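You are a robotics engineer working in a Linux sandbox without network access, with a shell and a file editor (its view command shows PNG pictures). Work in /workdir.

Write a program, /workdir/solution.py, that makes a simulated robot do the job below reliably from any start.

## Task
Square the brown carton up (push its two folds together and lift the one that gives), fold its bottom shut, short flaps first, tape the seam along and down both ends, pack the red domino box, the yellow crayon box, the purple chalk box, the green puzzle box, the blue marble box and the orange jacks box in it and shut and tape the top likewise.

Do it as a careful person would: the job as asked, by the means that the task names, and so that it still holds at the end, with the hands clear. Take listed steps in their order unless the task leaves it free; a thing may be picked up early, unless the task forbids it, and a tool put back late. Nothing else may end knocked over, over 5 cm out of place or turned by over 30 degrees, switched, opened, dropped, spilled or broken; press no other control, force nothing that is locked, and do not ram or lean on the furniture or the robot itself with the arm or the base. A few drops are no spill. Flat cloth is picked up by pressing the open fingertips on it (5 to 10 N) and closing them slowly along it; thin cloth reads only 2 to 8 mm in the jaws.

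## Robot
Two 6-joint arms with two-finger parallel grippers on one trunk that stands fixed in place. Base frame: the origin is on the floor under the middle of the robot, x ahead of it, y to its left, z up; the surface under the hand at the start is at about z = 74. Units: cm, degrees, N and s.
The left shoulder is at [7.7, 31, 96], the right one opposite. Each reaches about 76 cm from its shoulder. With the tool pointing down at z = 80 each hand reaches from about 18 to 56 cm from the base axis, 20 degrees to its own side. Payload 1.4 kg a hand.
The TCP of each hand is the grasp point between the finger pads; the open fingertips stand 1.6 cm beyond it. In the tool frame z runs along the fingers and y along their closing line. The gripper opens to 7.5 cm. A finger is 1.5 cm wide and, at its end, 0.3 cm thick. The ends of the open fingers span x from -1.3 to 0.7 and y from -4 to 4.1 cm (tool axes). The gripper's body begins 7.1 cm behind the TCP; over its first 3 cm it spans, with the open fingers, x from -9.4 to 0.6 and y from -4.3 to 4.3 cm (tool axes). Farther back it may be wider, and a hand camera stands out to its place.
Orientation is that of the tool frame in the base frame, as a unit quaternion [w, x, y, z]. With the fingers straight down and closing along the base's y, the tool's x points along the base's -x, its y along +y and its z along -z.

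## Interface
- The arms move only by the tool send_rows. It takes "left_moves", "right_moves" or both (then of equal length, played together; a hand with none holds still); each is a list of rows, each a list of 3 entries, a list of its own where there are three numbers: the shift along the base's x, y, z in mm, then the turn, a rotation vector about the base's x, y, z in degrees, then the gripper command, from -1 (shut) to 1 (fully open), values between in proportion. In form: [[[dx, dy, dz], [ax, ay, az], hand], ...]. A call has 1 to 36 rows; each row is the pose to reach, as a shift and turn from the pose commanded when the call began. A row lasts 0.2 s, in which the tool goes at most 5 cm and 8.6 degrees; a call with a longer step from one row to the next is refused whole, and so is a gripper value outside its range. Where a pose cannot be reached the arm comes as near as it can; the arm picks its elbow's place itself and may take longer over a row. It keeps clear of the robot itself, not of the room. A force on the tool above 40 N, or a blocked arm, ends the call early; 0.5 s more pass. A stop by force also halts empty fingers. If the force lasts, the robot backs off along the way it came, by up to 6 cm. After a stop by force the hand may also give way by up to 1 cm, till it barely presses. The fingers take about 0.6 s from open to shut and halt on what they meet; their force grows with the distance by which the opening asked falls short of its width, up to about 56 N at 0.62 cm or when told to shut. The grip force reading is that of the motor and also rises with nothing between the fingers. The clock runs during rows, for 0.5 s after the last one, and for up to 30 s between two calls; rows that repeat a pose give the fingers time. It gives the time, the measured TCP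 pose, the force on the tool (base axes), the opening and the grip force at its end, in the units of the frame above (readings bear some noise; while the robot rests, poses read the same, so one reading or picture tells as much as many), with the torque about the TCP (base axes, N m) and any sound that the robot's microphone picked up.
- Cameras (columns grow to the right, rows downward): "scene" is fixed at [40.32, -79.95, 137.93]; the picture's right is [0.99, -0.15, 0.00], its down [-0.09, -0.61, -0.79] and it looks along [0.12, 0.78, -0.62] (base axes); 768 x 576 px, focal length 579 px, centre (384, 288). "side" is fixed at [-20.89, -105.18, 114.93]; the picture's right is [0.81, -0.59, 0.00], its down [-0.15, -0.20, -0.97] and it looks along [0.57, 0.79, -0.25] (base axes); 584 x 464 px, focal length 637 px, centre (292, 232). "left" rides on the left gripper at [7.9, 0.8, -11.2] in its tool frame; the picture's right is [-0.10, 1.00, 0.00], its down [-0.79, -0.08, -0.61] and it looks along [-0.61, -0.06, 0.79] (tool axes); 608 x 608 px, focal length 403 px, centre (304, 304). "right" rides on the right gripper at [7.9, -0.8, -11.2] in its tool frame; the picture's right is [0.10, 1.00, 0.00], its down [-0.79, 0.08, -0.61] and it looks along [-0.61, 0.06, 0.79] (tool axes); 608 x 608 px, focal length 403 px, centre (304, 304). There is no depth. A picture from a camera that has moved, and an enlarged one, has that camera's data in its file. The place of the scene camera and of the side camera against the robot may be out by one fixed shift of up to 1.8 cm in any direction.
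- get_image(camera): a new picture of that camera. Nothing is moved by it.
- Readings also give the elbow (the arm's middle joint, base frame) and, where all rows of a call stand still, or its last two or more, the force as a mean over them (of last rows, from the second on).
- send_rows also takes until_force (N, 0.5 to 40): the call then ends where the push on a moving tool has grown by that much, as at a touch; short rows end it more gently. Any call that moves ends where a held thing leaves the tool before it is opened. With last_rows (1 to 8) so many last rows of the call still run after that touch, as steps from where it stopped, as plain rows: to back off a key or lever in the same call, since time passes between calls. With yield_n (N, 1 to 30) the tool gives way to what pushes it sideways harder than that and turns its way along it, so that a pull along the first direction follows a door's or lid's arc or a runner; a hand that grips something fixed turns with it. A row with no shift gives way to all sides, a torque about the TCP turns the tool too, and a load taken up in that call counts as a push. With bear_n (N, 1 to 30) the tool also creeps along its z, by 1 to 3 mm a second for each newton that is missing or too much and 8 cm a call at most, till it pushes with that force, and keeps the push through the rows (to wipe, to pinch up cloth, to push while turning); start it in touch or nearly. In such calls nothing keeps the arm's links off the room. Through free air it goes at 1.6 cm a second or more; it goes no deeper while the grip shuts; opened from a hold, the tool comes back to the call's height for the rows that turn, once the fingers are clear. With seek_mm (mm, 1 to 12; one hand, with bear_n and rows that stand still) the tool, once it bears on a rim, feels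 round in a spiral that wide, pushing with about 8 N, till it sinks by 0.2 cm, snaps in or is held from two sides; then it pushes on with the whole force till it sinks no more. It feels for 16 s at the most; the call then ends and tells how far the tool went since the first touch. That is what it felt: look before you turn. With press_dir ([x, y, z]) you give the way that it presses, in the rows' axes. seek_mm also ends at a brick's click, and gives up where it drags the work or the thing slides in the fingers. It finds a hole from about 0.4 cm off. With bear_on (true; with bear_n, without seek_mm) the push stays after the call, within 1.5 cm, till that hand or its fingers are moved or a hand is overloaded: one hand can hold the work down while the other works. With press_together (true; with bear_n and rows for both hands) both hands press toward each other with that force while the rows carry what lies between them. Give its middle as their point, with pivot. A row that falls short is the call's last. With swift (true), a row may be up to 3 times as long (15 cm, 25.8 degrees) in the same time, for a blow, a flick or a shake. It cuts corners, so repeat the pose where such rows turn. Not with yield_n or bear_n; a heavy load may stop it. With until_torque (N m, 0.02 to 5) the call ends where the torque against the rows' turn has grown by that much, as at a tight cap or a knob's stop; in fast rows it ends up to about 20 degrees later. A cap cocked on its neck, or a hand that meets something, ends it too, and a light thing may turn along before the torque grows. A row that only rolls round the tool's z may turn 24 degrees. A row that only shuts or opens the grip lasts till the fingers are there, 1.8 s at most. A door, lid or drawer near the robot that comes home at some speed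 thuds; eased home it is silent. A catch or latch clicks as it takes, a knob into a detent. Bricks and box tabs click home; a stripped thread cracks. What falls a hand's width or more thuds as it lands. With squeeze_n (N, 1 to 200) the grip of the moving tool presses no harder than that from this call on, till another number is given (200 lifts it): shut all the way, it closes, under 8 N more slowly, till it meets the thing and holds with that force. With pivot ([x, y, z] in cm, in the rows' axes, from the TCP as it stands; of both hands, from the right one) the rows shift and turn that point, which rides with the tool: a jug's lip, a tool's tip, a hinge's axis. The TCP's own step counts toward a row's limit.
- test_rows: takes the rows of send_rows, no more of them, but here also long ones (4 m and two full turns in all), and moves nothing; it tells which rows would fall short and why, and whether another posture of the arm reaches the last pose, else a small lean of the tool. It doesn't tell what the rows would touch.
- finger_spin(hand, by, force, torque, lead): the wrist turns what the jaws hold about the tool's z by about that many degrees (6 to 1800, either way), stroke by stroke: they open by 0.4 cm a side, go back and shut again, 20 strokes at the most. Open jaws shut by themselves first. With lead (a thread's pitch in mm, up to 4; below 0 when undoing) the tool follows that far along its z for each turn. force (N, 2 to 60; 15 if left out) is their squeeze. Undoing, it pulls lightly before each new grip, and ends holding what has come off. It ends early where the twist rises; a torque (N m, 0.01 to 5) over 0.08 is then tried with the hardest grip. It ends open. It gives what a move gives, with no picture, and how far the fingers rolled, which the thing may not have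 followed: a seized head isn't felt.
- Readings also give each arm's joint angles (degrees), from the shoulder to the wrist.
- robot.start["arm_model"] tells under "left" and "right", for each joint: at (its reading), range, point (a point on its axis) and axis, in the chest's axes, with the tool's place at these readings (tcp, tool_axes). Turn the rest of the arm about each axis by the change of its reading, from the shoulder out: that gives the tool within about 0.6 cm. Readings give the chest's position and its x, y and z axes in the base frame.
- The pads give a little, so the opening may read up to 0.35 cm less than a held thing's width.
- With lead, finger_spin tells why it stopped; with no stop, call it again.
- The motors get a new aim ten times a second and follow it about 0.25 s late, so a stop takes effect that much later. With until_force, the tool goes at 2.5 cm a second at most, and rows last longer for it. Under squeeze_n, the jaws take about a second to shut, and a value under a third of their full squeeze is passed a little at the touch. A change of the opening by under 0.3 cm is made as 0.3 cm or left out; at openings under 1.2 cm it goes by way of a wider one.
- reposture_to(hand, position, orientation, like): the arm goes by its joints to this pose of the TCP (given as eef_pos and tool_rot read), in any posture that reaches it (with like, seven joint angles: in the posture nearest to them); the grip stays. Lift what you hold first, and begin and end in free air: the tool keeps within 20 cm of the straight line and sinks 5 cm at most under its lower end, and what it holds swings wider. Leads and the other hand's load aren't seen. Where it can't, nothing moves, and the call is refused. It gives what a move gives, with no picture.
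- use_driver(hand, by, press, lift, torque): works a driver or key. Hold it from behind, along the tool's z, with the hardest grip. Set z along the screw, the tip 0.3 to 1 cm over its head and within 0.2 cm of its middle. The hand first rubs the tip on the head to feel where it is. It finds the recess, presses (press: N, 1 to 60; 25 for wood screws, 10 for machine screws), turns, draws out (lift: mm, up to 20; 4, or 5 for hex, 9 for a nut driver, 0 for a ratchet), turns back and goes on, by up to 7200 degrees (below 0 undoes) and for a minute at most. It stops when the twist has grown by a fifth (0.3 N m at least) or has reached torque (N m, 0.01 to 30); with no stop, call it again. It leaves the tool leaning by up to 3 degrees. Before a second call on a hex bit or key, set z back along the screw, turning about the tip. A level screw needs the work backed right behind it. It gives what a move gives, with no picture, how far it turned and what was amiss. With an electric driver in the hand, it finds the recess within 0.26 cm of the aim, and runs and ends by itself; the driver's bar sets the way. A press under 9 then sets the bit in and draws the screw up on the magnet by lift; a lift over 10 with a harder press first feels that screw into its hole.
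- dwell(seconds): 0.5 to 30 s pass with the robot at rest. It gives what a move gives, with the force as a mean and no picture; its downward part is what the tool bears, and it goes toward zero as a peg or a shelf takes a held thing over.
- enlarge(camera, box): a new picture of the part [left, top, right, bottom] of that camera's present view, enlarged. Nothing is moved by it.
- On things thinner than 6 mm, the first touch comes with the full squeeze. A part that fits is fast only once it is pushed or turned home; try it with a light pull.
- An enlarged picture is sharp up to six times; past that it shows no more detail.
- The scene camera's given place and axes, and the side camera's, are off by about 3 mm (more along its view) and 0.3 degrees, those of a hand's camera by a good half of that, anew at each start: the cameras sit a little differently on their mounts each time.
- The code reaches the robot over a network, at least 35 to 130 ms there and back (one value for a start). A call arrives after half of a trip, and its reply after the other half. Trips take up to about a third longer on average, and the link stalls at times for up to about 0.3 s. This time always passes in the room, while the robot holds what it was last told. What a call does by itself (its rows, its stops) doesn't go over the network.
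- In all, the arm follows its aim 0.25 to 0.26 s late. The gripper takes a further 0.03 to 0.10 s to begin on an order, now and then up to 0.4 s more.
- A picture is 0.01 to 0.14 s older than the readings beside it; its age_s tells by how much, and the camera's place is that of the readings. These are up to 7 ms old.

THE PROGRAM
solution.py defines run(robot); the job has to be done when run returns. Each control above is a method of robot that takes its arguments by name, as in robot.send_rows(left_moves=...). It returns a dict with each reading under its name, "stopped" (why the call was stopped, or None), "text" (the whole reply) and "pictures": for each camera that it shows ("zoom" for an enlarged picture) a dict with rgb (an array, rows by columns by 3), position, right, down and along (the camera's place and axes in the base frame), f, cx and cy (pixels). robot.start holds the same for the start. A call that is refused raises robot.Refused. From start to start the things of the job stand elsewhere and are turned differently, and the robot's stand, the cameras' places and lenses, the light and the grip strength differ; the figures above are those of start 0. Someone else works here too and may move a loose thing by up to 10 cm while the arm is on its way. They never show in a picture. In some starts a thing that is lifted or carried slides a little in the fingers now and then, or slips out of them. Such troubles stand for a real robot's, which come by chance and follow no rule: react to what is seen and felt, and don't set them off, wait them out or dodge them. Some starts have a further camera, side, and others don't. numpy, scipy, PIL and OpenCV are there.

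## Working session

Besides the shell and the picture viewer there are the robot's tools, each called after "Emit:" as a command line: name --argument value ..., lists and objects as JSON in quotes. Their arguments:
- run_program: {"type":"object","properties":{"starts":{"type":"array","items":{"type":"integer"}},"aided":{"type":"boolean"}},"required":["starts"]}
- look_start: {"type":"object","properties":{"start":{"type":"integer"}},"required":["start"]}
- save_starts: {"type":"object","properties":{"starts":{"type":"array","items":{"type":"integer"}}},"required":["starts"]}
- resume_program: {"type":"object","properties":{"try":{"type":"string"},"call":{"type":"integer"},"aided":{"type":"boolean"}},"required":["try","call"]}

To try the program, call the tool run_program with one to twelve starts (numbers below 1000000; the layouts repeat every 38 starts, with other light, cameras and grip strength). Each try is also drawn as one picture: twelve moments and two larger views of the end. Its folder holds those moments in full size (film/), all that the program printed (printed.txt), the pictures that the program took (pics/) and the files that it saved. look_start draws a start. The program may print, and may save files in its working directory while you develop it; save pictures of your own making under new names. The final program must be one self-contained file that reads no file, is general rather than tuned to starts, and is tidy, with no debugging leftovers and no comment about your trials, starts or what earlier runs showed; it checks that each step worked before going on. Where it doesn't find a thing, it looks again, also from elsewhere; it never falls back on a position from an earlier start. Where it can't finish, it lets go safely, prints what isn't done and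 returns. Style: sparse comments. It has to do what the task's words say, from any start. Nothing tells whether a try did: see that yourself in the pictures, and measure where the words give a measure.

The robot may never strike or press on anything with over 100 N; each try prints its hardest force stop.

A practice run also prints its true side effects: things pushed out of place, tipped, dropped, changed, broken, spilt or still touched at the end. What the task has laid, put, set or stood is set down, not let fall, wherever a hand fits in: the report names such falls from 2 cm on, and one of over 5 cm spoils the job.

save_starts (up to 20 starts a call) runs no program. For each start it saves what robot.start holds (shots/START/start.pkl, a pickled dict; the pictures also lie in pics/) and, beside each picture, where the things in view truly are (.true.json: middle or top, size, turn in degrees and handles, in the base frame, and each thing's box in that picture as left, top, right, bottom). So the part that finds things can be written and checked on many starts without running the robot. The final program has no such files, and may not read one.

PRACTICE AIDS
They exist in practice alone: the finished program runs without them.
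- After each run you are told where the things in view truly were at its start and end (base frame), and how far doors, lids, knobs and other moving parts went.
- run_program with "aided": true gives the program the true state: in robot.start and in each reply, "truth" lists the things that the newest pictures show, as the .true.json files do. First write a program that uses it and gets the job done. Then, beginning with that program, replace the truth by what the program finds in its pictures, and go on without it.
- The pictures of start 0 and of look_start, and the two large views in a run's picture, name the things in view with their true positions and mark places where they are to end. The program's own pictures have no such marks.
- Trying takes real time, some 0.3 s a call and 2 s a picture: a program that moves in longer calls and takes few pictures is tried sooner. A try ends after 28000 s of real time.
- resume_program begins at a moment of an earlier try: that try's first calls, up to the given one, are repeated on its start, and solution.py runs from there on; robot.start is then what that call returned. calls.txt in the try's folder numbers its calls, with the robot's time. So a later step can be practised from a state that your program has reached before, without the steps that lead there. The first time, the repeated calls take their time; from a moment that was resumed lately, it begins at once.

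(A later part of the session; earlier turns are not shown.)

```bash
cd /workdir; cat src2/i_job.py | sed -n 1,400p
```

```text
# ---------------------------------------------------------------- the job

LYING, UPRIGHT = carton(-180, 90, SHUT, OPEN), carton(90, 90, SHUT, OPEN)
SHEARED = [carton(-90, wall) for wall in (55, 72, 108, 125)]
LYING_PLACE = vec(48.6, -18.5)
# the angles at which the near, the short and the far upper flaps may be left standing
FLAP_STATES = [(0, 0, 0), (0, 30, 0), (0, 65, 0), (0, 75, 12), (0, 80, 28), (0, 85, 42), (0, 88, 53), (25, 88, 53),
               (42, 88, 42), (53, 88, 53), (90, 90, 90)]
# where in the carton each toy's inner lower edge is set down
SLOTS = {"red": (-5, 1.5, 0.7), "yellow": (-5, -2.1, 1.4), "purple": (5, -2.1, 1.4), "green": (5, 1.5, 0.7),
         "blue": (0, -1.7, 3.4), "orange": (0, 1.5, 4.3)}


def over_carton(T, pts):
    return (np.abs(apply(inv(T), pts)[..., :2]) < (LONG, WIDE)).all(-1)


class Job(Gunner):
    """The steps of the job."""

    inside, effort, flap_states = dict.fromkeys(TOYS, 0.0), 7, FLAP_STATES[:1]

    def make_room(self):
        """Chooses the place to work at, and clears it and the carton's way there."""
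        edge = next((x for x in range(10, 44) if self.table.inset([(x, -8, TABLE), (x, -20, TABLE)]) > 0), None)
        expect(edge, "there is no place on the table that both hands can work at")
        self.spot = vec(np.clip(edge + 11, 43, 49), -13)
        self.landing, self.berth = self.spot + (0, 0.8 * (self.spot[0] - 43)), vec(max(self.spot[0], 47), -24)
        start, end = self.where("carton"), placed(*self.berth, -90)
        self.zones = [block((-20 - 1.5 * t, 20 + 2.5 * t), (-13.5, 13.5), (-1, 9), None, blend(start, end, t))
                      for t in np.linspace(0, 1, 5)]
        self.zones.append(block((-17, 20), (-14.5, 16), (-1, 9), None, placed(*self.spot, -90)))
        if self.in_the_way(*self.things["gun"]):
            self.stage_gun()
        for name in sorted(TOYS, key=lambda n: self.where(n)[0, 3]):
            if self.in_the_way(*self.things[name]):
                self.move_toy(name, lambda: self.waiting_places(name))
        self.zones = self.zones[-2:]

    def waiting_places(self, name):
        places = self.free_places(name, np.arange(24, 66, 3), np.arange(-4, 42, 3), (-60, -20, 20, 90), self.zones)
        base = self.bot.arm["left"].base
        places.sort(key=lambda p: max(45, np.linalg.norm(p[1][:3, 3] - base)) / 8 - min(p[0], 4.5) + abs(p[1][1, 0]))
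        return [T for room, T in places[:60] if room > 1]

    def see_sleeve(self, guess, angles, reach):
        """Finds the carton on its long wall, and the angle of its end walls. The guess is that wall's middle."""
        def attempt(views, angle, T, reach):
            return locate(views, carton(0, angle), T @ pose((WIDE * cosd(angle), 0, 0)), reach, 2 * reach)

        self.bot.stand_back(apply(guess, carton(0).corners[::3]))
        views = [self.bot.view("scene", guess[:3, 3] + 6 * Z, 30)]
        seen = max((attempt(views, a, guess, reach) for a in angles), key=lambda s: s.merit)
        for step in (6, 3, 1):
            wall = seen.shape.wall
            T = seen.T @ pose((-WIDE * cosd(wall), 0, 0))
            others = [attempt(views, a, T, 0.5) for a in (wall - step, wall + step) if a > 1]
            seen = max([seen] + others, key=lambda s: s.merit)
        self.things["carton"] = seen.shape, seen.T
        if not seen.sure:
            self.see_carton([carton(0, a) for a in (2, 25, 50, 70, 90, 110)], reach=4, free=HANDS)
        return self.things["carton"][0].wall

    def square(self):
        """Holds the left fold, and lifts the right one up and over, far enough for the creases to take."""
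        beyond = 140
        for least in (89, 89, 87, 85, 85):
            shape, T = self.things["carton"]
            wall = self.see_sleeve(T @ pose((-WIDE * cosd(shape.wall), 0, 0)), (2, 25, 50, 70, 90), 3)
            if least <= wall <= 98:
                return
            if wall < 8:
                self.things["carton"] = FLAT, self.where("carton")
                self.lay_out(self.berth)
            elif wall > 78:
                beyond += 0.6 * (91 - wall)
            self.raise_fold(beyond)
        raise Failure("the carton does not stay square")

    def raise_fold(self, beyond):
        bot, (shape, T) = self.bot, self.things["carton"]
        C = T @ pose((-WIDE * cosd(shape.wall), 0, 0))
        u, v = C[:3, 0], C[:3, 1]
        flat, stay, low, slack, floor = shape.wall < 8, 0.0, 0.0, 0.0, 0.0

        def finger(x, z, lean):
            return reaching(apply(C, (x, 0, z)), aim(leaning(u, lean), -v))

        def holding(out=0.0, up=0.0):
            return finger(stay - 11 - out, low + up, 42)

        def fold_at(angle, lean=28):
            deep = np.interp(angle, (2, 30), (0, 1))
            T = finger(LONG + 2 * WIDE * cosd(angle) + 0.5 * deep + slack, floor + 2 * WIDE * sind(angle), lean)
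            return shifted(T, T[:3, 2] * (0.3 + 1.2 * deep))

        def squeeze(force):
            return {"left": force * u - 3 * Z, "right": -force * u}

        beside = finger(28.5, 1.2, 28) if flat else shifted(fold_at(shape.wall), 2 * u)
        bot.shut(*HANDS)
        self.approach(left=holding(1.5, 6), right=shifted(beside, 4.5 * Z))
        bot.move(left=holding(1.5, 1.2), right=beside, step=1.5)
        bot.settle(*HANDS)
        if flat:
            bot.move(left=holding(1.5), right=finger(28.5, 0, 28), push=each(-3 * Z), rows=3)
            floor, low = bot.miss("right")[2], bot.miss("left")[2]
            bot.move(right=finger(28.5, floor + 0.3, 28), push={"right": 0 * Z}, rows=2)
            bot.settle("right", within=0.15)
            bot.move(left=holding(), right=finger(26, floor + 0.3, 28), push=squeeze(4), rows=4)
            bot.press(**squeeze(9))
            stay, slack = bot.miss("left") @ u, bot.miss("right") @ u
            expect(abs(slack - stay) < 3, "the fingers have missed the carton's folds")
            bot.move(left=holding(), right=finger(26 + slack, floor + 2.8, 28), step=0.7)
            bot.press(**squeeze(18), rows=6)
            bot.press_together(28, rows=self.effort)
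        else:
            bot.move(left=holding(1.5), push={"left": -3 * Z}, rows=3)
            bot.move(left=holding(), right=fold_at(shape.wall), rows=4)
        for angle, force in ((20, 17), (30, 14), (45, 8), (60, 4), (75, 2), (88, 2)):
            if angle > shape.wall:
                bot.move(right=fold_at(angle), push=squeeze(force if flat else min(force, 9)), step=1.0)
                if flat and angle == 45 and (bot.miss("right") - bot.miss("left")) @ u > 0.8:
                    self.effort = 11
                    bot.move(right=fold_at(4), step=1.0)
                    raise Failure("the folds do not give")
                expect(np.linalg.norm(bot.miss("right")) < 4, "the fold does not rise")
        bot.move(right=fold_at(97, 45), push={"right": -2 * u - 2 * Z}, step=1)
        bot.press(right=-1.5 * u - 9 * Z)
        bot.move(left=[holding(2, 1), holding(7, 5), holding(16, 10)], push={"left": 0 * Z})
        for angle, lean, force in ((110, 40, 8), (122, 30, 6), (beyond, 20, 6)):
            bot.move(right=fold_at(min(angle, beyond), lean), push={"right": -u - force * Z}, step=1.0)
        bot.robot.dwell(seconds=6)
        bot.move(right=[fold_at(a, 25) for a in (125, 110, 95) if a < beyond], push={"right": -2 * Z}, step=1.5)
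        bot.move(right=[shifted(fold_at(80, 25), d) for d in (2 * u + Z, 5 * (u + Z))], push={"right": 0 * Z})
        self.things["carton"] = carton(0), shifted(C, -3 * u)

    def tumble(self):
        """Clamps the end walls near their near edges and lifts, so that the carton rolls over onto its far wall."""
        bot, (before, T) = self.bot, self.things["carton"]
        out, low = 4.5, 1.1
        start = T @ pose((0, -out, before.middle - low))
        end = placed(*LYING_PLACE, -90) @ pose((0, -low, LYING.middle + out))
        top = TABLE + np.hypot(LYING.middle + out, before.middle - low) + 0.5
        frames = [blend(start, end, t) for t in (0.1, 0.3, 0.55, 0.8, 1, 1, 1)]
        rises = 0.35, 0.7, 0.95, 1, 0.7, 0.3, -0.05
        frames = [shifted(F, rise * (top - F[2, 3]) * Z) for F, rise in zip(frames, rises)]

        def hands(F, off, up=0.0):
            v, poses = F[:3, 1], {}
            for hand in HANDS:
                u = bot.arm[hand].side * F[:3, 0]
                R = aim(leaning(u, 45), -v * cosd(15) + (Z + u) * sind(15) * sind(45))
                poses[hand] = reaching(F[:3, 3] - u * (LONG + 0.3 + off) + up * Z, R, vec(0.7, 0, 1.6))
            return poses

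        def squeeze(F):
            return {"left": 7.5 * F[:3, 0], "right": -7.5 * F[:3, 0]}

        def spread(F):
            return (bot.miss("right") - bot.miss("left")) @ F[:3, 0] / 2

        bot.shut(*HANDS)
        self.approach(**hands(start, 4, 2))
        bot.move(**hands(start, 1.2))
        bot.settle(*HANDS)
        bot.move(**hands(start, 0), push=squeeze(start), rows=6)
        off, stray = spread(start), each(0 * Z)
        expect(abs(off) < 1.5, "the fingers have missed the carton's end walls")
        for F in frames:
            bot.move(**{h: shifted(U, -stray[h]) for h, U in hands(F, off).items()}, push=squeeze(F), step=0.7)
            if spread(F) < -1.25:
                break
            stray = {h: np.clip(0.5 * (stray[h] + bot.miss(h) * (1, 0, 1)), -1.5, 1.5) for h in HANDS}
        bot.move(**hands(F, 1.5), push=each(0 * Z), rows=6)
        bot.move(**hands(F, 4.5, 2))
        self.see_carton([LYING, before], placed(*LYING_PLACE, -90), 4, 12, HANDS)
        expect(self.things["carton"][0] is LYING, "the carton has not turned over")

    def set_on_end(self, after):
        """Pinches the upper long flap of the lying carton, and rolls the carton onto its far end."""
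        if self.things["carton"][0].roll:
            self.slide(LYING_PLACE, within=(1.4, 5))
        place = self.landing
        bot, arm, (before, T) = self.bot, self.bot.arm["left"], self.things["carton"]
        far, near = before.corners[:, 1].max(), before.corners[:, 1].min()
        pivots = T @ pose(far * Y), placed(*place, -90) @ pose(-(WIDE + BOARD) * Y)
        frames = [shifted(blend(*pivots, t * t), min(1.5, 9 * t, 9 - 9 * t) * Z)
                  @ pose(R=rot(X, -90 * t)) @ pose(-far * Y) for t in np.linspace(0, 1, 10)]

        def pinch(x, lean, deep):
            R = aim(Y * cosd(lean) + X * sind(lean), Y * sind(lean) - X * cosd(lean))
            return reaching((x, near + deep, 2 * WIDE + 1.5 * BOARD), R, vec(-0.3, 0, 1.2))

        def before_edge(G):
            raised = G @ pose(R=rot(X, 14 * np.sign(G[2, 1])))
            return shifted(raised, (near - 2.4 - G[1, 3]) * Y - X)

        def merit(G):
            room, q = before.clearance(apply(G, outline(3.0))).min(), arm.ik(T @ before_edge(G))[0]
            margins = [arm.margin(T @ G) + 8, arm.margin(frames[-1] @ G) - 4, 4 * arm.from_trunk(q),
                       4 * arm.from_trunk(arm.ik(T @ G)[0])]
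            return min(*margins, 6, 30 * room - 9) + G[1, 3] - near - abs(G[0, 3]) / 2

        G = max((pinch(*p) for p in product((1, 0, -2, -4), (45, 52, 60, 68), (2.6, 3.2, 4))), key=merit)
        clear = before_edge(G)
        bot.jaws(left=4.5, rows=2)
        self.approach(left=T @ clear)
        bot.settle("left")
        bot.move(left=T @ G, step=1.2)
        bot.settle("left", tries=1)
        bot.jaws(left=0, squeeze=30, rows=6)
        held = 0.1 < bot.width("left") < 1.2
        if held:
            bot.move(left=[F @ G for F in frames[1:]] + [shifted(frames[-1] @ G, -0.2 * Z)], step=1.2, turn=4)
        bot.jaws(left=3.5)
        bot.move(left=frames[-1] @ shifted(G, clear[:3, 3] - G[:3, 3] - 2.5 * X) if held else T @ clear, step=1.5)
        self.see_carton([after, before], placed(*place, -90), 3, 8, HANDS)
        expect(self.things["carton"][0] is after, "the carton has not come to stand")

    def stand(self):
        shape = self.things["carton"][0]
        if shape.roll == 0:
            if abs(shape.wall - 90) > 8:
                self.square()
            self.set_on_end(carton(-90))

    def see_shear(self):
        """Finds the sleeve on its end, and the angle of its end walls."""
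        views = self.see_carton([carton(-90), *SHEARED], reach=3, turn=12, free=HANDS)
        for step in (7, 3):
            shape, T = self.things["carton"]
            shapes = [carton(-90, shape.wall + d) for d in (0, -step, step)]
            seen = max((locate(views, s, T, 0.5, 4) for s in shapes), key=lambda s: s.merit)
            self.things["carton"] = seen.shape, seen.T if seen.T[1, 0] < 0 else slid(seen.T, (0, 0, 180))
        return self.things["carton"]

    def true_up(self):
        """Sets the sleeve on its end square and in its place, if its flaps are all still up."""
        shape = self.things["carton"][0]
        if shape.roll > 0 or max(shape.flaps) >= 15:
            return
        for slack in (1, 1, 1.2, 1.4, 1.6):
            shape, T = self.see_shear()
            errors = np.linalg.norm(T[:2, 3] - self.landing), abs(yaw_of(T) + 90), abs(shape.wall - 90)
            if (np.array(errors) < slack * vec(3.5, 8, 8)).all():
                self.things["carton"] = carton(-90), T
                return
            self.carry_sleeve(placed(*self.landing, yaw_of(T) - np.clip(yaw_of(T) + 90, -40, 40)))
        raise Failure("the carton does not stay square")

    def carry_sleeve(self, goal):
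        """Pinches both short flaps, takes the sleeve to the goal and bends it square."""
        bot, (shape, T) = self.bot, self.things["carton"]
        beyond = 90 + np.clip(0.6 * (90 - shape.wall), -15, 15)
        lifted = [(blend(T, goal, t), np.interp(t, (0, 1), (shape.wall, 90)), 0.8) for t in (0, 0.5, 1)]
        stations = [(T, shape.wall, 0), *lifted, (goal, beyond, 0.8), (goal, 90, 0.8), (goal, 90, -0.3)]

        def path(hand, lean, along):
            poses = []
            for F, wall, up in stations:
                d = F[:3, :3] @ vec(cosd(wall), sind(wall), 0)
                p = apply(F, (-bot.arm[hand].side * (LONG + BOARD / 2), 0, 2 * shape.middle - 2.8 + up)) + along * d
                poses.append(reaching(p, aim(leaning(d, lean), -d), vec(-0.3, 0, 1.2)))
            return [backed(poses[0], 0.8), *poses, backed(poses[-1], 0.8)]

        paths = {h: max((path(h, *p) for p in product((30, 40, 20, 50, 10), (0, -2))),
                        key=lambda poses: min(8, bot.arm[h].margin(*poses))) for h in HANDS}
        bot.jaws(left=5.5, right=5.5, rows=2)
        self.approach(**{h: p[0] for h, p in paths.items()})
        bot.settle(*HANDS)
        bot.move(**{h: p[1] for h, p in paths.items()}, step=1.2)
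        bot.jaws(left=0, right=0, squeeze=40, rows=7)
        held = all(0.1 < bot.width(h) < 1.2 for h in HANDS)
        if held:
            bot.move(**{h: p[2:-1] for h, p in paths.items()}, step=1, turn=3, rows=3)
            self.things["carton"] = carton(-90), goal
        bot.jaws(left=4, right=4)
        bot.move(**{h: p[-1 if held else 0] for h, p in paths.items()}, step=1.5)

    def upper(self, near, short, far):
        """The standing carton's shape, with these angles of the flaps that are up."""
        if self.things["carton"][0].roll < 0:
            shape = carton(-90, 90, (near, short, far, short), OPEN)
        else:
            shape = carton(90, 90, SHUT, (far, short, near, short))
        shape.flaps = near, short, far
        return shape

    def standing(self, states):
        """The shapes that the standing carton may have, with its upper flaps in one of these states."""
        loose = self.things["carton"][0].roll < 0 and (0, 0, 0) in states
        return [self.upper(*state) for state in states] + SHEARED * loose

    def hinges(self):
        shape, T = self.things["carton"]
        return shifted(T, (shape.middle + HINGE - 0.1) * Z)

    def spread_long_flaps(self, most):
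        """Bends both long flaps outward, so that the short ones can pass between them."""
        bot, B = self.bot, self.hinges()
        u, v = B[:3, 0], B[:3, 1]

        def inside(hand, angle, up=0.0):
            s = bot.arm[hand].side
            p = apply(B, (-1.5 * s, -s * (WIDE - 0.8 + 6 * sind(angle)), 5.7 * cosd(angle) + up))
            return reaching(p, aim(leaning(s * u, 40), -s * u))

        bot.shut(*HANDS)
        self.approach(**both(inside, -20, 5))
        bot.settle(*HANDS, tries=2)
        bot.move(**both(inside, -20), step=1.5)
        force = 2.0
        for angle in np.linspace(0, most, 4):
            bot.move(**both(inside, angle), push={"left": -force * v, "right": force * v}, step=0.8, rows=3)
            force = np.clip(force + 0.8 + 0.75 * (bot.miss("left") - bot.miss("right")) @ v, 1, 9)
        bot.move(**both(inside, -10), push=each(0 * Z), step=1)
        bot.move(**both(inside, -10, 5))
        self.see_carton(free=HANDS)

    def fold_short_flaps(self, most):
        for spread in (0, 16, 26):
            if spread:
                self.true_up()
                self.spread_long_flaps(spread)
            if self.push_short_flaps(most):
                return self.see_carton([self.upper(0, 65, 0)], reach=3)
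            self.see_carton(self.standing([(0, 0, 0), (0, 25, 0)]), reach=4, turn=10, free=HANDS)
        raise Failure("the short flaps do not fold")

    def push_short_flaps(self, most):
        """Pushes them in against each other; tells whether they went."""
        bot, B = self.bot, self.hinges()
        u = B[:3, 0]

        def inward(hand, angle):
            return bot.arm[hand].side * u * cosd(angle) - Z * sind(angle)

        def on_flap(hand, angle, off=0.5, radius=5.8):
            s = bot.arm[hand].side
            p = apply(B, (-s * LONG, 0, -BOARD)) + radius * inward(hand, angle - 90) - off * inward(hand, angle)
            return reaching(p, aim(leaning(s * u, np.interp(angle, (0, 45, 90, 135), (56, 40, 32, 22))), -s * u))

        bot.jaws(left=5, right=5, rows=2)
        self.approach(**both(on_flap, 0, 4))
        bot.settle(*HANDS)
        bot.move(**both(on_flap, 0))
        force = 2.0
        for angle in [*range(12, most, 16), most]:
            bot.move(**both(on_flap, angle), push={h: force * inward(h, angle) for h in HANDS}, step=1)
            lags = [-bot.miss(h) @ inward(h, angle) for h in HANDS]
            if np.mean(lags) > 1.6 or max(lags) > 2.8:
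                break
            force = np.clip(force + 1.5 * np.mean(lags) + 0.3, 1, 8)
        back = [a for a in (90, 60) if a < angle] or [angle]
        bot.move(**{h: [on_flap(h, a) for a in back] for h in HANDS}, push=each(0 * Z), step=1.5)
        bot.move(**(both(on_flap, 30, 2, 9) if angle > 70 else both(on_flap, 0, 3, 7)))
        return angle > 100

    def fold_far_flap(self, ajar):
        """Both hands pinch it at its root and turn it in; the right hand ends pressing it down."""
        bot, B = self.bot, self.hinges()
        u, v = B[:3, 0], B[:3, 1]

        def pinch(hand, angle, radius, x=5.8, lean=32, beyond=0.0, back=0.0, off=0.0, tilt=None):
            s = bot.arm[hand].side
            R = rot(u, angle if tilt is None else tilt) @ aim(leaning(s * u, lean), -s * u)
            p = apply(B, (-s * x, WIDE + beyond, 0)) + rot(u, angle) @ (radius * Z + off * v)
            return reaching(p - back * R[:, 2], R)

        def end_grip(angle, back=0.0):
            return pinch("left", angle, 5.5, x=8.2, lean=74, back=back)

        def pin(angle, off):
            return pinch("right", angle, 5.0, x=1.5, lean=45, off=off, tilt=5)

        def turn_in(first):
            """One hand pinches first; the other keeps its short flap down until the far one covers it."""
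            second, down = OTHER[first], each(1.5)
            bot.move(**both(pinch, 15, 10.5, beyond=2.2))
            bot.settle(*HANDS)
            bot.move(**both(pinch, 15, 5, beyond=1), step=1.2)
            for opening in (6, 5, 3.5, 1.5):
                bot.move(**both(pinch, 15, 0.6), opening={first: opening, second: max(opening, 3.5)},
                         push={h: -down[h] * Z for h in HANDS}, step=1, rows=4)
                down = {h: np.clip(down[h] + 3 * bot.miss(h)[2], 0, 9) for h in HANDS}
            for hand, angles in ((first, (22, 29, 36)), (second, (43, 51))):
                bot.jaws(**{hand: 0}, squeeze=25, rows=5)
                expect(0.1 < bot.width(hand) < 1.7, "the fingers have missed the far flap")
                for angle in angles:
                    bot.move(**both(pinch, angle, 0.6), push={h: -down[h] * Z for h in HANDS}, turn=3)
                    down = {h: np.clip(down[h] + 2.5 * bot.miss(h)[2], 2, 9) for h in HANDS}
                    if bot.miss(first)[2] > 1.9:
                        bot.move(**both(pinch, 15, 0.6), push=each(0 * Z), turn=3)
                        bot.jaws(left=6, right=6)
                        bot.move(**both(pinch, 15, 5, beyond=1), step=1.2)
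                        return False
            return True
```

```bash
cd /workdir; cat src2/i_job.py | sed -n 400,780p
```

```text
            return True

        if ajar < 20:
            bot.jaws(left=6, right=6)
            order = HANDS if self.things["carton"][0].roll > 0 else HANDS[::-1]
            expect(any(map(turn_in, order)), "the far flap jams on the short ones")
            bot.move(left=bot.goal("left"), opening={"left": 2}, push={"left": 0 * Z, "right": -5 * Z}, rows=3)
            bot.move(left=[pinch("left", 51, 4, x=7.5, lean=45), end_grip(51)], step=1.2, turn=5)
        else:
            bot.jaws(left=3.5)
            self.approach(left=end_grip(ajar, 6), right=shifted(pin(73, 4), 5 * Z))
            bot.settle("left")
            bot.move(left=end_grip(ajar), step=1.2)
        bot.settle("left", tries=1)
        bot.jaws(left=0, squeeze=25, rows=5)
        expect(0.1 < bot.width("left") < 1.2, "the fingers have missed the far flap's end")
        bot.press(left=-6 * Z, right=0 * Z)
        if ajar < 20:
            bot.jaws(right=2)
            bot.move(right=pinch("right", 51, 0.8, back=10), step=1.5)
        bot.move(left=end_grip(74), push={"left": -7 * Z}, turn=2.5)
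        bot.jaws(right=0)
        self.see_carton([self.upper(0, 90, 74)], reach=3.5, turn=10)
        B = self.hinges()
        u, v = B[:3, 0], B[:3, 1]
        bot.move(right=[shifted(bot.goal("right"), 3 * Z), pin(73, 4)])
        bot.settle("right")
        bot.move(right=pin(73, 0.3), step=1)
        bot.press(right=-13 * Z - 1.0 * v + 1.5 * u, left=0 * Z)
        bot.move(left=shifted(end_grip(74), 1.1 * Z), opening={"left": 3}, rows=5)
        bot.move(left=shifted(end_grip(74, 5), 1.1 * Z), step=1.2)
        bot.move(right=pin(90, 0.3), push={"right": -17 * Z}, step=0.5)
        bot.move(left=shifted(end_grip(74, 5), 9 * Z))
        self.see_carton([self.upper(0, 90, 90)], reach=2.5)
        expect(self.pressing("right", 2.7, 2.5), "the far flap is not down")

    def pressing(self, hand, across, within):
        """Whether the fingertip lies on the shut flaps, this far beyond the seam."""
        _, y, z = apply(inv(self.hinges()), self.bot.tip(hand))
        return abs(y - across) < within and abs(z - 0.6) < 1.3

    def fold_near_flap(self):
        """The left hand pushes it over, and ends pressing on both long flaps."""
        bot, B = self.bot, self.hinges()
        u, v, arm = B[:3, 0], B[:3, 1], bot.arm["left"]
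        pinned, drift, more = bot.miss("right") @ v, 0.0, 0.0

        def on_flap(angle, off=0.0):
            R = rot(u, np.interp(angle, (0, 90), (20, 0))) @ aim(leaning(u, 40), -u)
            arm.tip = vec(0.5, -1.8 * np.sign(R[:, 1] @ v), 1.6)
            return reaching(apply(B, (-3, drift - WIDE, 0)) + rot(u, -angle) @ (5.9 * Z - (0.4 + off) * v), R, arm.tip)

        bot.jaws(left=3.6)
        bot.travel("left", shifted(on_flap(0, 1.5), 5 * Z))
        bot.settle("left")
        bot.move(left=on_flap(0, 1.5), step=1.5)
        for angle, force in ((0, 1), (10, 3.5), (20, 5.5), (32, 6.5), (45, 7.5), (60, 8.5), (75, 9.5), (90, 11)):
            way = rot(u, -angle) @ v
            pushes = {"left": (force + more) * way, "right": 0.5 * v - 19 * Z}
            bot.move(left=on_flap(angle), push=pushes, step=1, rows=3)
            drift = np.clip(bot.miss("right") @ v - pinned, -0.7, 2.5)
            more = np.clip(more - 1.5 * (bot.tip("left") - apply(on_flap(angle), arm.tip)) @ way, -1, 5)
        arm.tip = FINGERTIP
        bot.press(left=-22 * Z, right=-3 * Z)
        bot.move(right=shifted(bot.goal("right"), 5 * Z + 3 * u), push={"right": 0 * Z}, step=1)
        self.see_carton([self.upper(90, 90, 90)], reach=2, free=["right"])
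        expect(self.pressing("left", 0, 2), "the long flaps are not down")

    def hold_down(self):
        """The left hand presses on the seam near its left end."""
        bot, B = self.bot, self.hinges()
        T = reaching(apply(B, (-8.3, 0, 0.4)), aim(leaning(B[:3, 0], 40), -B[:3, 0]), vec(0.5, 0, 1.6))
        if bot.idle(["left"]):
            bot.jaws(left=6.5, rows=2)
            self.approach(left=shifted(T, 7 * Z))
            bot.settle("left")
            bot.move(left=shifted(T, 2.2 * Z), push={"left": -4 * Z}, step=1)
        elif gap(bot.goal("left"), T)[0] > 2.5:
            bot.move(left=shifted(bot.goal("left"), 2 * Z), push={"left": 0 * Z}, step=0.6)
            bot.move(left=shifted(T, 2.2 * Z))
        else:
            return
        bot.move(left=T, push={"left": -18 * Z}, opening={"left": 3.6}, step=0.6)

    def tape_reaches(self, length):
        """Whether tape is to be seen down the right end wall, and this far along the seam."""
        for bearing in (-15, 20):
            B = self.hinges()
            close = self.glance("right", apply(B, (6, 0, -2)), 30, rot(Z, bearing) @ B[:3, 0], 45)
            views = self.see_carton([self.upper(90, 90, 90)], reach=2, views=[close] if close else [])
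            down, along = self.tape_seen(self.hinges(), views)
            if down > 4 and along > length:
                return True
        return False

    def tape_half(self, length):
        """Tapes the right end, so that the tape then reaches this far along the seam."""
        for force in (5, 6, 7):
            if not self.held:
                self.pick_gun()
            if self.bot.idle(["left"]):
                self.hold_down()
                if length < 15:
                    self.see_carton(self.standing([(90, 90, 90), (40, 90, 90), (90, 90, 40)]), reach=2)
                    expect(min(self.things["carton"][0].flaps) == 90, "the long flaps are not down")
            self.strip(self.hinges(), force, self.hold_down)
            self.rest_gun()
            if length > 15:
                self.let_up()
            if self.tape_reaches(length):
                return self.let_up()
        raise Failure("the tape does not stick")

    def let_up(self):
        if not self.bot.idle(["left"]):
            self.bot.move(left=shifted(self.bot.goal("left"), 4 * Z), push={"left": 0 * Z}, step=1)
            self.see_carton(free=HANDS)

    def fold_and_tape(self):
        """Folds the upper flaps down from where they stand, and lays the first strip."""
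        near, short, far = self.things["carton"][0].flaps
        self.stage_gun()
        if self.things["carton"][0].limp:
            self.true_up()
            self.slide(self.landing, within=(6, 13))
        else:
            self.slide(self.spot, within=(2, 6) if far < 20 else (4, 8))
        if near < 40:
            if short < 45:
                self.flap_states = FLAP_STATES[:3]
                self.fold_short_flaps(120)
            self.flap_states = FLAP_STATES[2:8]
            self.fold_far_flap(far)
            self.flap_states = FLAP_STATES[5:10]
            self.fold_near_flap()
        self.flap_states = FLAP_STATES[6:]
        self.tape_half(12)

    def tape_on(self):
        self.stage_gun()
        self.slide(self.spot, within=(3, 7))
        self.tape_half(20.5)

    def turn_over(self):
        if self.things["carton"][0].roll == -90:
            self.slide(self.spot, within=(4, 8))
            self.tumble()
        if self.things["carton"][0] is LYING:
            self.flap_states = FLAP_STATES[:1]
            self.set_on_end(UPRIGHT)

    def way_in(self, name):
        """The toy's poses from over the carton down to its place, where it stands on its inner edge."""
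        x, side = SLOTS[name][0], np.sign(SLOTS[name][1])
        last = pose(SLOTS[name], rot(X, 21 * side)) @ pose(side * TOYS[name][1] / 2 * Y)
        poses = [pose((0.4 * x, 0, 19.5)), pose((0.85 * x, 0, 9)),
                 pose(last[:3, 3] * (0.93, 0.55, 1) + 4 * Z, rot(X, 13 * side)), last]
        return [self.where("carton") @ P @ pose(R=rot(Z, 180 * (x < 0))) for P in poses]

    def stow(self, name):
        """Lowers the toy that the right hand holds into the carton, and takes the hand out."""
        bot, arm = self.bot, self.bot.arm["right"]
        self.approach(right=self.way_in(name)[0] @ arm.grip)
        way = [T @ arm.grip for T in self.way_in(name)]
        stops = (0.25, 0.6, 1), (1,), (0.4, 0.75)
        bot.creep("right", [blend(a, b, t) for a, b, ts in zip(way, way[1:], stops) for t in ts])
        bot.move(right=way[3], step=0.5, turn=2)
        expect(abs(bot.width("right") - TOYS[name][1]) < 0.6, f"the {name} box has left the hand")
        arm.weight = 0.0
        bot.press(right=-2 * Z, rows=3)
        bot.press(right=0 * Z, rows=1)
        bot.jaws(right=TOYS[name][1] + 0.9)
        del self.held["right"]
        arm.carry()
        short = max(0.0, bot.miss("right")[2] - 0.7) * Z
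        bot.move(right=[shifted(way[3], short - 2.2 * way[3][:3, 2] + 0.5 * Z), shifted(way[2], short)], step=0.9)
        bot.move(right=[shifted(way[1], short), way[0]], opening={"right": 1}, step=1.8)

    def look_inside(self):
        """The toys whose colour the carton shows more of than at the last look."""
        T, before = self.where("carton"), self.inside
        view = self.glance("right", T[:3, 3] + 4 * Z, 29, T[:3, 0], 75)
        self.see_carton(reach=2, views=[view] if view else [])
        if view:
            within = over_carton(self.where("carton"), CELLS)
            self.inside = {name: 0.25 * from_above(view, name, 4)[1][within].sum() for name in TOYS}
        return [name for name in TOYS if self.inside[name] > before[name] + 3]

    def find_fallen(self, name):
        (shape, T), before = self.things["carton"], self.inside
        near = name in TOYS and shape is UPRIGHT and gap(T, self.where(name))[0] < 22
        if not (near and name in self.look_inside()):
            self.find(name)
            if not (near and over_carton(T, self.where(name)[:3, 3])):
                return
        del self.things[name]
        self.inside = before
        for attempt in range(4):
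            if self.fish_out(name, attempt):
                return

    def see_inside(self, name):
        """Finds a toy that has fallen into the carton, where it may lie askew on others."""
        bot, C, views, found = self.bot, self.where("carton"), [], []
        target = apply(C, 4 * Z)
        bot.shut("right")
        for eye in ((7, 0, 33), (-2, 3, 33), (-2, -3, 33)):
            bot.travel("right", watching(target, apply(C, eye), C[:3, 0]))
            views.append(bot.view("right"))
            self.see_carton(reach=3, turn=8, views=views)
            C = self.where("carton")
            target = next((p + 4 * Z for p in spots(views[-1], name, 5, 4, 4) if over_carton(C, p)), target)
        for shape, level, yaw in product(toy_sides(name), (0.7, 3.7), (0, 90)):
            T = locate(views, shape, shifted(placed(*target[:2], yaw), level * Z), 3, 45).T
            found += [Sighting(views, shape, turned(T, rot(T[:3, 0], roll), apply(T, shape.size[2] * Z)),
                               (0.8, 0.8, 0.5, 0.3, 0.2), nudged, (2, 2, 1.5, 10, 10, 20)) for roll in (0, -22, 22)]
        return max(found, key=lambda s: s.evidence - 0.45 * s.count)

    def ways_to(self, shape, T):
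        """Ways into the carton to a toy, the best first: their merit, the grip, the opening and the hand's poses."""
        C, rim, found = self.where("carton"), UPRIGHT.corners[:, 2].max(), []
        for flip, lean, twist, tilt, spare in product((0, 180), (0, 12, 24, 36), (0, 15, -15, 30, -30),
                                                      (0, 11, -11, 22, -22), (2.8, 1.7)):
            grip, opening = toy_grip(shape.size, flip, lean, 0, 2.0), min(7.5, shape.size[1] + spare)
            goal = T @ pose(Z * 2 * sind(abs(tilt)), rot(Z, twist) @ rot(X, tilt)) @ grip
            middle, top = (C[:3, 3] - goal[:3, 3]) * (1, 1, 0), TABLE + 23 - goal[2, 3]
            way = [shifted(goal, t * middle + up * Z) for t, up in ((0.7, top), (0.2, 7), (0, 3), (0, 0))]
            pts = np.vstack([apply(inv(C) @ U, outline(opening)) for U in way])
            room = np.maximum(((LONG, WIDE) - np.abs(pts[:, :2])).min(1), pts[:, 2] - rim).min()
            if room > -0.3 and goal[2, 2] < -0.7 and self.bot.arm["right"].margin(*way) > 3:
                cost = (abs(twist) + abs(tilt)) / 40 + lean / 200 - 0.5 * opening
                found.append((min(room, 0.8) - cost, grip, opening, way))
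        return sorted(found, key=lambda f: -f[0])

    def fish_out(self, name, attempt):
        """Takes a fallen toy out of the carton again, and lays it on the table. Tells whether it could."""
        bot, seen = self.bot, self.see_inside(name)
        ways = self.ways_to(seen.shape, seen.T)[attempt:attempt + 5]
        options = ((grip, opening, way, T) for _, grip, opening, way in ways
                   for T in self.handy_places(name, seen.shape) if self.ease("right", T @ grip, opening) > 0.3)
        grip, opening, way, place = next(options, [None] * 4)
        if not seen.fair or way is None:
            return False
        bot.jaws(right=opening)
        bot.travel("right", way[0])
        with suppress(Failure):
            bot.creep("right", [*(blend(way[0], way[1], t) for t in (0.5, 0.8)), *way[1:3]])
            expect(np.linalg.norm(bot.miss("right")) < 1.4, "the hand has met something")
            bot.move(right=way[3], step=0.6)
            if np.linalg.norm(bot.miss("right")) < 1.4:
                bot.jaws(right=0, squeeze=TOY_SQUEEZE, rows=7)
                if abs(bot.width("right") - seen.shape.size[1]) < 0.7:
                    bot.arm["right"].carry(seen.shape, shifted(grip, max(bot.miss("right")[2], 0) * Z), TOY_WEIGHT)
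                    self.held["right"] = name, seen.shape, place, opening
                else:
                    bot.jaws(right=opening)
        bot.move(right=[U for U in way[:0:-1] if U[2, 3] > bot.read("right")[2, 3] + 1] + way[:1], step=1.2)
        if "right" in self.held:
            self.put("right", place, opening)
        return name in self.things

    def handy_places(self, name, shape):
        """Free places beside the carton, the best for the right hand first."""
        found = self.free_places(name, np.arange(27, 54, 3), np.arange(-11, 11, 3), (0, 30, 60, 90, -40, 180, 210),
                                 [block((-14, 14), (-11, 11), (-1, 9), None, self.where("carton"))], shape)
        best = placed(38, -3, 30)
        found.sort(key=lambda p: gap(p[1], best)[0] + abs(wrap(yaw_of(p[1]) - yaw_of(best), 180)) / 15 - min(p[0], 6))
        return [T for room, T in found[:110] if room > 2]

    def pack(self, name):
        size = TOYS[name]
        grip, opening = toy_grip(size, 0, 24 if SLOTS[name][0] else 3, 0, 1.7), size[1] + 2

        def handy(T):
            return max((self.ease("right", slid(T, (0, 0, turn)) @ grip, opening, [name]), turn) for turn in (0, 180))

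        def places():
            return (T for T in self.handy_places(name, self.things[name][0]) if handy(T)[0] > 0.8)

        def plan():
            shape, T = self.things[name]
            ease, turn = handy(T)
            if ease < 0.2 or shape.size != size:
                raise Moved(f"the {name} box has moved")
            self.things[name] = shape, slid(T, (0, 0, turn))
            return grip, opening, np.eye(4)

        if name not in self.things:
            return
        self.slide(vec(np.clip(self.spot[0] - 4, 40, 43), -26), within=(2.5, 6))
        for _ in range(5):
            if self.things[name][0].size != size:
                self.draw_near(name)
            elif handy(self.where(name))[0] < 0.6:
                self.move_toy(name, places)
        self.take("right", name, plan, TOY_SQUEEZE, size[1], TOY_WEIGHT)
        self.stow(name)
        if name not in self.look_inside():
            self.search(name, toy_sides(name))
            expect(over_carton(self.where("carton"), self.where(name)[:3, 3]), f"the {name} box is not in the carton")
            del self.things[name]

    def recover(self):
        """Lets go, and sees how the carton has been left."""
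        self.let_go()
        if self.table is None:
            return
        shape = self.things["carton"][0]
        if shape.roll == 0:
            shapes = [carton(0, wall) for wall in (2, 25, 50, 70, 90, 110)] + [carton(-90)]
        elif shape is LYING:
            shapes = [LYING, UPRIGHT]
        else:
            shapes = self.standing(self.flap_states) + [LYING] * (shape.roll < 0 and shape.flaps[0] == 90)
        views = self.see_carton(shapes, reach=6, turn=30, free=HANDS)
        shape, T = self.things["carton"]
        if shape.roll % 180 and shape.wall == 90 and len(self.flap_states) > 1:
            views += filter(None, (self.glance(h, T[:3, 3] + shape.middle * Z, 40) for h in HANDS
                                   if all(view.camera != h for view in views)))
            self.see_flaps(views)

    def see_flaps(self, views):
        """Finds the angles at which the upper flaps have been left standing."""
        def best(states, T):
            return max((Sighting(views, self.upper(*state), T) for state in states), key=lambda s: s.evidence)

        seen = best(self.flap_states, self.where("carton"))
        for i in (1, 2, 0) if seen.shape.flaps[0] < 90 else ():
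            old = seen.shape.flaps
            angles = [a for a in range(old[i] - 15, old[i] + 16, 3) if 0 <= a <= 90]
            seen = best([(*old[:i], a, *old[i + 1:]) for a in angles], seen.T)
        self.things["carton"] = seen.shape, seen.T

    def persist(self, step, *args):
        """Does a step; after a mishap, puts things in order and does it again."""
        mishaps = 0.0
        while True:
            try:
                if mishaps:
                    self.recover()
                return step(*args)
            except Exception as trouble:
                mishaps += 0.5 if isinstance(trouble, Moved) else 1
                if mishaps >= 5:
                    raise

    def steps(self):
        def seal(end):
            return [(f"folding the {end} shut", self.fold_and_tape),
                    (f"turning the carton for the {end}'s second strip", lambda: self.slide(self.spot, half_turn=True)),
                    (f"taping the {end}'s second end", self.tape_on)]

        return [("finding the carton", self.calibrate), ("finding the other things", self.survey),
                ("making room", self.make_room), ("squaring the carton", self.square),
                ("standing it on end", self.stand), *seal("bottom"), ("turning it upright", self.turn_over),
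                *[(f"packing the {name} box", lambda name=name: self.pack(name)) for name in TOYS],
                *seal("top"), ("putting the tape gun back", self.return_gun)]

    def leave(self):
        """Lets go of everything, and takes the hands clear."""
        for step in (self.let_go, self.return_gun, lambda: self.bot.stand_back(BENCH)):
            try:
                step()
            except Exception as trouble:
                print("While clearing up:", trouble)


def run(robot):
    job = Job(robot)
    steps = job.steps()
    for i, (what, step) in enumerate(steps):
        try:
            job.persist(step)
        except Exception as trouble:
            print(f"Stopped: {trouble}. Not done: {', '.join(what for what, _ in steps[i:])}.")
            break
    else:
        print("The carton is packed and taped.")
    job.leave()
```

```bash
cd /workdir; cat src2/f_look.py; cat src2/c_things.py
```

```text
# ---------------------------------------------------------------- finding things

# the colour that gives a thing away, its height and the size of its patch
MARKS = {"carton": ("card", 0.5, 20), "gun": ("tape", 4, 8), **{c: (c, 0.7 * s[2], 4) for c, s in TOYS.items()}}
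BENCH = np.array([(x, y, TABLE + 2) for x in (32, 44, 56) for y in range(-50, 40, 12)], float)


class Lookout:
    """Knows where the things are."""

    def __init__(self, robot):
        self.bot = Bot(robot)
        self.things, self.held, self.table_views, self.zones = self.bot.obstacles, {}, [], []
        self.table = self.gun_home = None

    def where(self, name):
        return self.things[name][1]

    def corners(self, name):
        shape, T = self.things[name]
        return apply(T, shape.corners)

    def glance(self, hand, target, away=34.0, side=None, steep=65):
        """A view of the target from the hand's camera, or None if the arm cannot get one."""
        bot, arm, choices = self.bot, self.bot.arm[hand], []
        home = unit((arm.base - target) * (1, 1, 0) if side is None else side)
        for rise, bearing, far in product((75, 60, 45, 33), (0, 17, -17, 35, -35), (1, 1.3)):
            side = rot(Z, bearing) @ home
            T = watching(target, target + far * away * (side * cosd(rise) + Z * sind(rise)), side)
            q, margin = arm.ik(T)
            if margin > 5 and bot.room(hand, q) > 4:
                choices.append((abs(rise - steep) + abs(bearing) / 3 + 50 * far, T))
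        if not choices:
            return None
        bot.travel(hand, min(choices, key=lambda c: c[0])[1])
        return bot.view(hand)

    def patches(self, view, name):
        """Where the view shows the thing's colour, other than on what is known."""
        others = [(s, T) for n, (s, T) in self.things.items() if n in ("gun", "sign") and n != name]
        return [p for p in spots(view, *MARKS[name], 4)
                if all(s.clearance(apply(inv(T), p + 2 * Z)) >= 1 for s, T in others)
                and (name == "carton" or self.table is None or self.table.inset([p]) > (-4 if name in TOYS else -12))]

    def scan(self, view, name, shapes):
        """The best sighting of the thing among the patches of its colour, or None."""
        reach, found = 2 + MARKS[name][2] / 3, []
        view.cover(TRUNK, 0.5)
        for p, shape, yaw in product(self.patches(view, name), shapes, range(0, 180 if name in TOYS else 360, 90)):
            seen = locate([view], shape, placed(*p[:2], yaw), reach + 2 * (shape in FALLEN_GUNS), 45)
            if self.table is None and name == "carton":
                # the camera's height is not yet known well
                seen = Sighting([view], shape, seen.T, move=floated, doubt=(3, 3, 30, 0.3))
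                seen.T[2, 3] = TABLE
            if seen.sure and (name != "gun" or seen.shown > 0.65):
                found.append(seen)
        return max(found, key=lambda s: s.merit, default=None)

    def sweep(self, hands, near):
        """Views of the table: the scene camera's, then the hands', nearest first."""
        self.bot.stand_back(BENCH if near is None else near + 6 * np.vstack([np.eye(3), -np.eye(3)[:2]]))
        yield self.bot.view("scene", vec(46, 8, TABLE) if near is None else near, 32)
        yield self.bot.view("scene")
        targets = [(h, vec(x, y * self.bot.arm[h].side, TABLE))
                   for h, y, x in product(hands, (15, 55, 35, -5, 72), (42, 62))]
        if near is not None:
            targets = [(hands[0], near)] + sorted(targets, key=lambda t: np.linalg.norm(t[1] - near))
        for hand, target in targets:
            self.bot.stand_back(target[None], [OTHER[hand]])
            view = self.bot.idle([hand]) and self.glance(hand, target)
            if view:
                yield view

    def search(self, name, shapes, hands=HANDS):
        near, tried = self.where(name)[:3, 3] if name in self.things else None, []
        self.bot.shut(*(h for h in self.bot.idle() if h not in self.held))
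        for view in self.sweep(hands, near):
            seen = self.scan(view, name, shapes)
            for p in self.patches(view, name)[:2] if view.camera in HANDS else []:
                if not seen and all(np.linalg.norm(p - q) > 6 for q in tried):
                    tried.append(p)
                    closer = self.glance(view.camera, p + 4 * Z, 40)
                    seen = closer and self.scan(closer, name, shapes)
            if seen:
                self.things[name] = seen.shape, seen.T
                return
        raise Failure(f"the {name} is not to be found")

    def see_carton(self, shapes=None, guess=None, reach=1.5, turn=5.0, free=(), views=()):
        """Finds the carton near the guess, in the likeliest of these shapes. The free hands may go and look."""
        bot = self.bot
        shapes, guess = shapes or [self.things["carton"][0]], self.where("carton") if guess is None else guess
        middle = guess[:3, 3] + shapes[0].middle * Z
        bot.stand_back(apply(guess, shapes[0].corners[::3]), free)
        views = [bot.view("scene", middle, 21 + reach), *views]

        def best(reach, turn):
            return max((locate(views, shape, guess, reach, turn) for shape in shapes), key=lambda s: s.merit)

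        seen = best(reach, turn)
        if not seen.sure or seen.share < 0.8 or seen.doubt > 0.15:
            idle = [h for h in bot.idle() if all(v.camera != h for v in views)]
            views += filter(None, (self.glance(h, middle, 40) if h in free else bot.view(h) for h in idle))
            seen = best(reach, turn)
        if not seen.fair or seen.merit < 0.8:
            views[0] = bot.view("scene", middle, 36)
            near, far = best(reach, turn), best(14, 60)
            if far.fair and (not seen.fair or far.merit > near.merit + 0.1):
                seen = far
        expect(seen.fair, "the carton is not to be seen as it should be")
        self.things["carton"] = seen.shape, seen.T
        return views

    def calibrate(self):
        """Takes the flat carton as a target, to learn where the hands and the cameras truly are."""
        bot = self.bot

        def fit(view):
            view.cover(TRUNK, 0.5)
            spread = resect(view, FLAT, T, 2 if view.camera == "scene" else 6)
            view.shrink()
            return view, spread

        for _ in range(3):
            self.search("carton", [FLAT])
            bot.stand_back(self.corners("carton")[::3])
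            T = self.where("carton")
            fits = [fit(bot.view("scene", T[:3, 3], 26))]
            sign = locate([bot.view("scene")], SIGN, pose(T[:3, 3] + 24 * X), 26, 45)
            if sign.sure:
                self.things["sign"] = SIGN, sign.T
            for hand in HANDS:
                for U in viewpoints(bot, hand, T[:3, 3], 8):
                    bot.make_way(hand, U)
                    bot.travel(hand, U)
                    fits.append(fit(bot.view(hand)))
                bot.stand_back(self.corners("carton")[::3], [hand])
            fits.append(fit(bot.view("scene", T[:3, 3], 26)))
            views, fits = [v for v, _ in fits], [(v, cov) for v, cov in fits if cov is not None]
            expect(len(fits) > 3, "the cameras do not show the carton where it was found")
            T, misfit = adjust(bot, fits, T)
            good = [v.camera for (v, _), m in zip(fits, misfit) if m < 6]
            if good.count("scene") == 2 and min(good.count(h) for h in HANDS) >= 5:
                break
        else:
            raise Failure("the cameras and the arms do not agree")
        for h, arm in bot.arm.items():
            arm.goal, arm.turning = bot.read(h), bot.joints(h)
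        for view in views:
            view.T = bot.lens(view)
        self.things["carton"], self.table_views = (FLAT, T), views[::2]

    def survey(self):
        bot = self.bot
        bot.stand_back(BENCH)
        whole, close = bot.view("scene"), bot.view("scene", vec(48, 14, TABLE), 30)
        if "sign" in self.things:
            self.things["sign"] = SIGN, locate([whole], SIGN, self.where("sign"), 4, 4).T
        right = [v for v in (self.glance("right", vec(x, y, TABLE), 40) for x, y in ((58, -58), (38, -62))) if v]
        left = [v for v in (self.glance("left", vec(x, 20, TABLE), 40) for x in (54, 38)) if v]
        self.table = bot.table = Tabletop(self.table_views + [whole] + right + left)
        for name, views in [("gun", right + [whole])] + [(colour, [close, *left, whole]) for colour in TOYS]:
            shape = GUN if name == "gun" else toy(name, TOYS[name])
            sightings = filter(None, (self.scan(v, name, [shape]) for v in views))
            seen = max(sightings, key=lambda s: s.evidence, default=None)
            if seen:
                self.things[name] = shape, seen.T
            else:
                self.search(name, [shape], HANDS[::-1] if name == "gun" else HANDS)
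        self.gun_home = self.where("gun")


# ---------------------------------------------------------------- the things

LONG, WIDE, BOARD, FLAP, HINGE = 11.0, 7.5, 0.35, 7.62, 4.57


def panels(wall, bottom, top, frame):
    """The carton's boards. In the frame, at its middle, x runs along the long walls and y to its top."""
    lean, parts = WIDE * vec(cosd(wall), 0, sind(wall)), []
    folds = [-LONG * X - lean, LONG * X - lean, LONG * X + lean, -LONG * X + lean]
    for i in range(4):
        a, b = folds[i], folds[(i + 1) % 4]
        half, hinge = np.linalg.norm(b - a) / 2, HINGE - BOARD * (i % 2)
        T = frame @ pose((a + b) / 2, np.column_stack([unit(b - a), Y, np.cross(unit(b - a), Y)]))
        parts.append(block((-half, half), (-hinge, hinge), (-BOARD, 0), "card", T))
        for end, angle in ((-1, bottom[i]), (1, top[i])):
            if angle is not None:
                F = T @ pose((0, end * hinge, -BOARD / 2), rot(X, end * angle))
                parts.append(block((0.25 - half, half - 0.25), (0, end * FLAP), (-BOARD / 2, BOARD / 2), "card", F))
    return parts


OPEN, SHUT = (0, 0, 0, 0), (90, 90, 90, 90)


@lru_cache(maxsize=None)
def carton(roll, wall=90, bottom=OPEN, top=OPEN):
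    """The carton on the table, rolled about its length: 0 on a long wall, -90 bottom up, 90 upright."""
    frame = pose(R=rot(X, roll))
    low = min(part.corners[:, 2].min() for part in panels(wall, bottom, top, frame))
    shape = Shape(panels(wall, bottom, top, shifted(frame, -low * Z)), 1.0)
    shape.middle, shape.roll, shape.wall, shape.flaps, shape.limp = -low, roll, wall, (0, 0, 0), max(bottom) < 45
    return shape


TOYS = {"red": (10, 4.8, 3.4), "yellow": (9.2, 5.2, 2.2), "purple": (8.5, 4.5, 2.6),
        "green": (7.5, 5.5, 3.6), "blue": (7, 5, 3.6), "orange": (6.2, 4.4, 3.0)}


@lru_cache(maxsize=None)
def toy(colour, size):
    shape = Shape([block((-size[0] / 2, size[0] / 2), (-size[1] / 2, size[1] / 2), (0, size[2]), colour)], 0.6)
    shape.size = size
    return shape


def toy_sides(colour):
    """The toy lying flat, on its side and on its end."""
    a, b, c = TOYS[colour]
    return [toy(colour, size) for size in ((a, b, c), (a, c, b), (b, c, a))]


ROLLER, HANDLE = vec(10.9, -6.1, 3.2), vec(-8.6, -3.0, 2.3)


def gun_parts(T):
    return [disc((0, 0), 5.4, (0.8, 5.6), "tape", T), disc(ROLLER, 1.2, (0.8, 5.6), "black", T),
            disc((0, 0), 3.65, (5.5, 5.65), "red", T), block((-18.8, -5.8), (-4.1, -1.9), (1.7, 4.1), "red", T)]


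def gun_plate(T):
    return [Prism([(-7.4, -4.2), (10.9, -6.5), (11.5, -5.9), (3.3, 1.3), (-7.4, 1.1)], 0, 0.4, "white", T),
            disc((0, 0), 3.65, (0.7, 0.9), "red", T)]


@lru_cache(maxsize=None)
def tape_gun(roll=0, pitch=0):
    """The tape gun on the table, rolled about its handle; at 0 it lies on its plate."""
    frame = pose(R=rot(Y, -pitch) @ rot(X, roll))
    low = min(part.corners[:, 2].min() for part in gun_parts(frame)[:3]) if roll else 0
    frame = shifted(frame, -apply(frame, 3.2 * Z) * (1, 1, 0) - low * Z)
    shape = Shape(gun_parts(frame) + gun_plate(frame) * (roll != 0), 0.7)
    shape.frame, shape.roll = frame, roll
    return shape


GUN, FALLEN_GUNS = tape_gun(), [tape_gun(-90, 22.4), tape_gun(-90, 31), tape_gun(90, 6), tape_gun(180, 4)]
SIGN = Shape([block((0, 0.4), (-21.1, 21.1), (0, 30.1), "white", pose(R=rot(Y, 30)))], 1.5)
```

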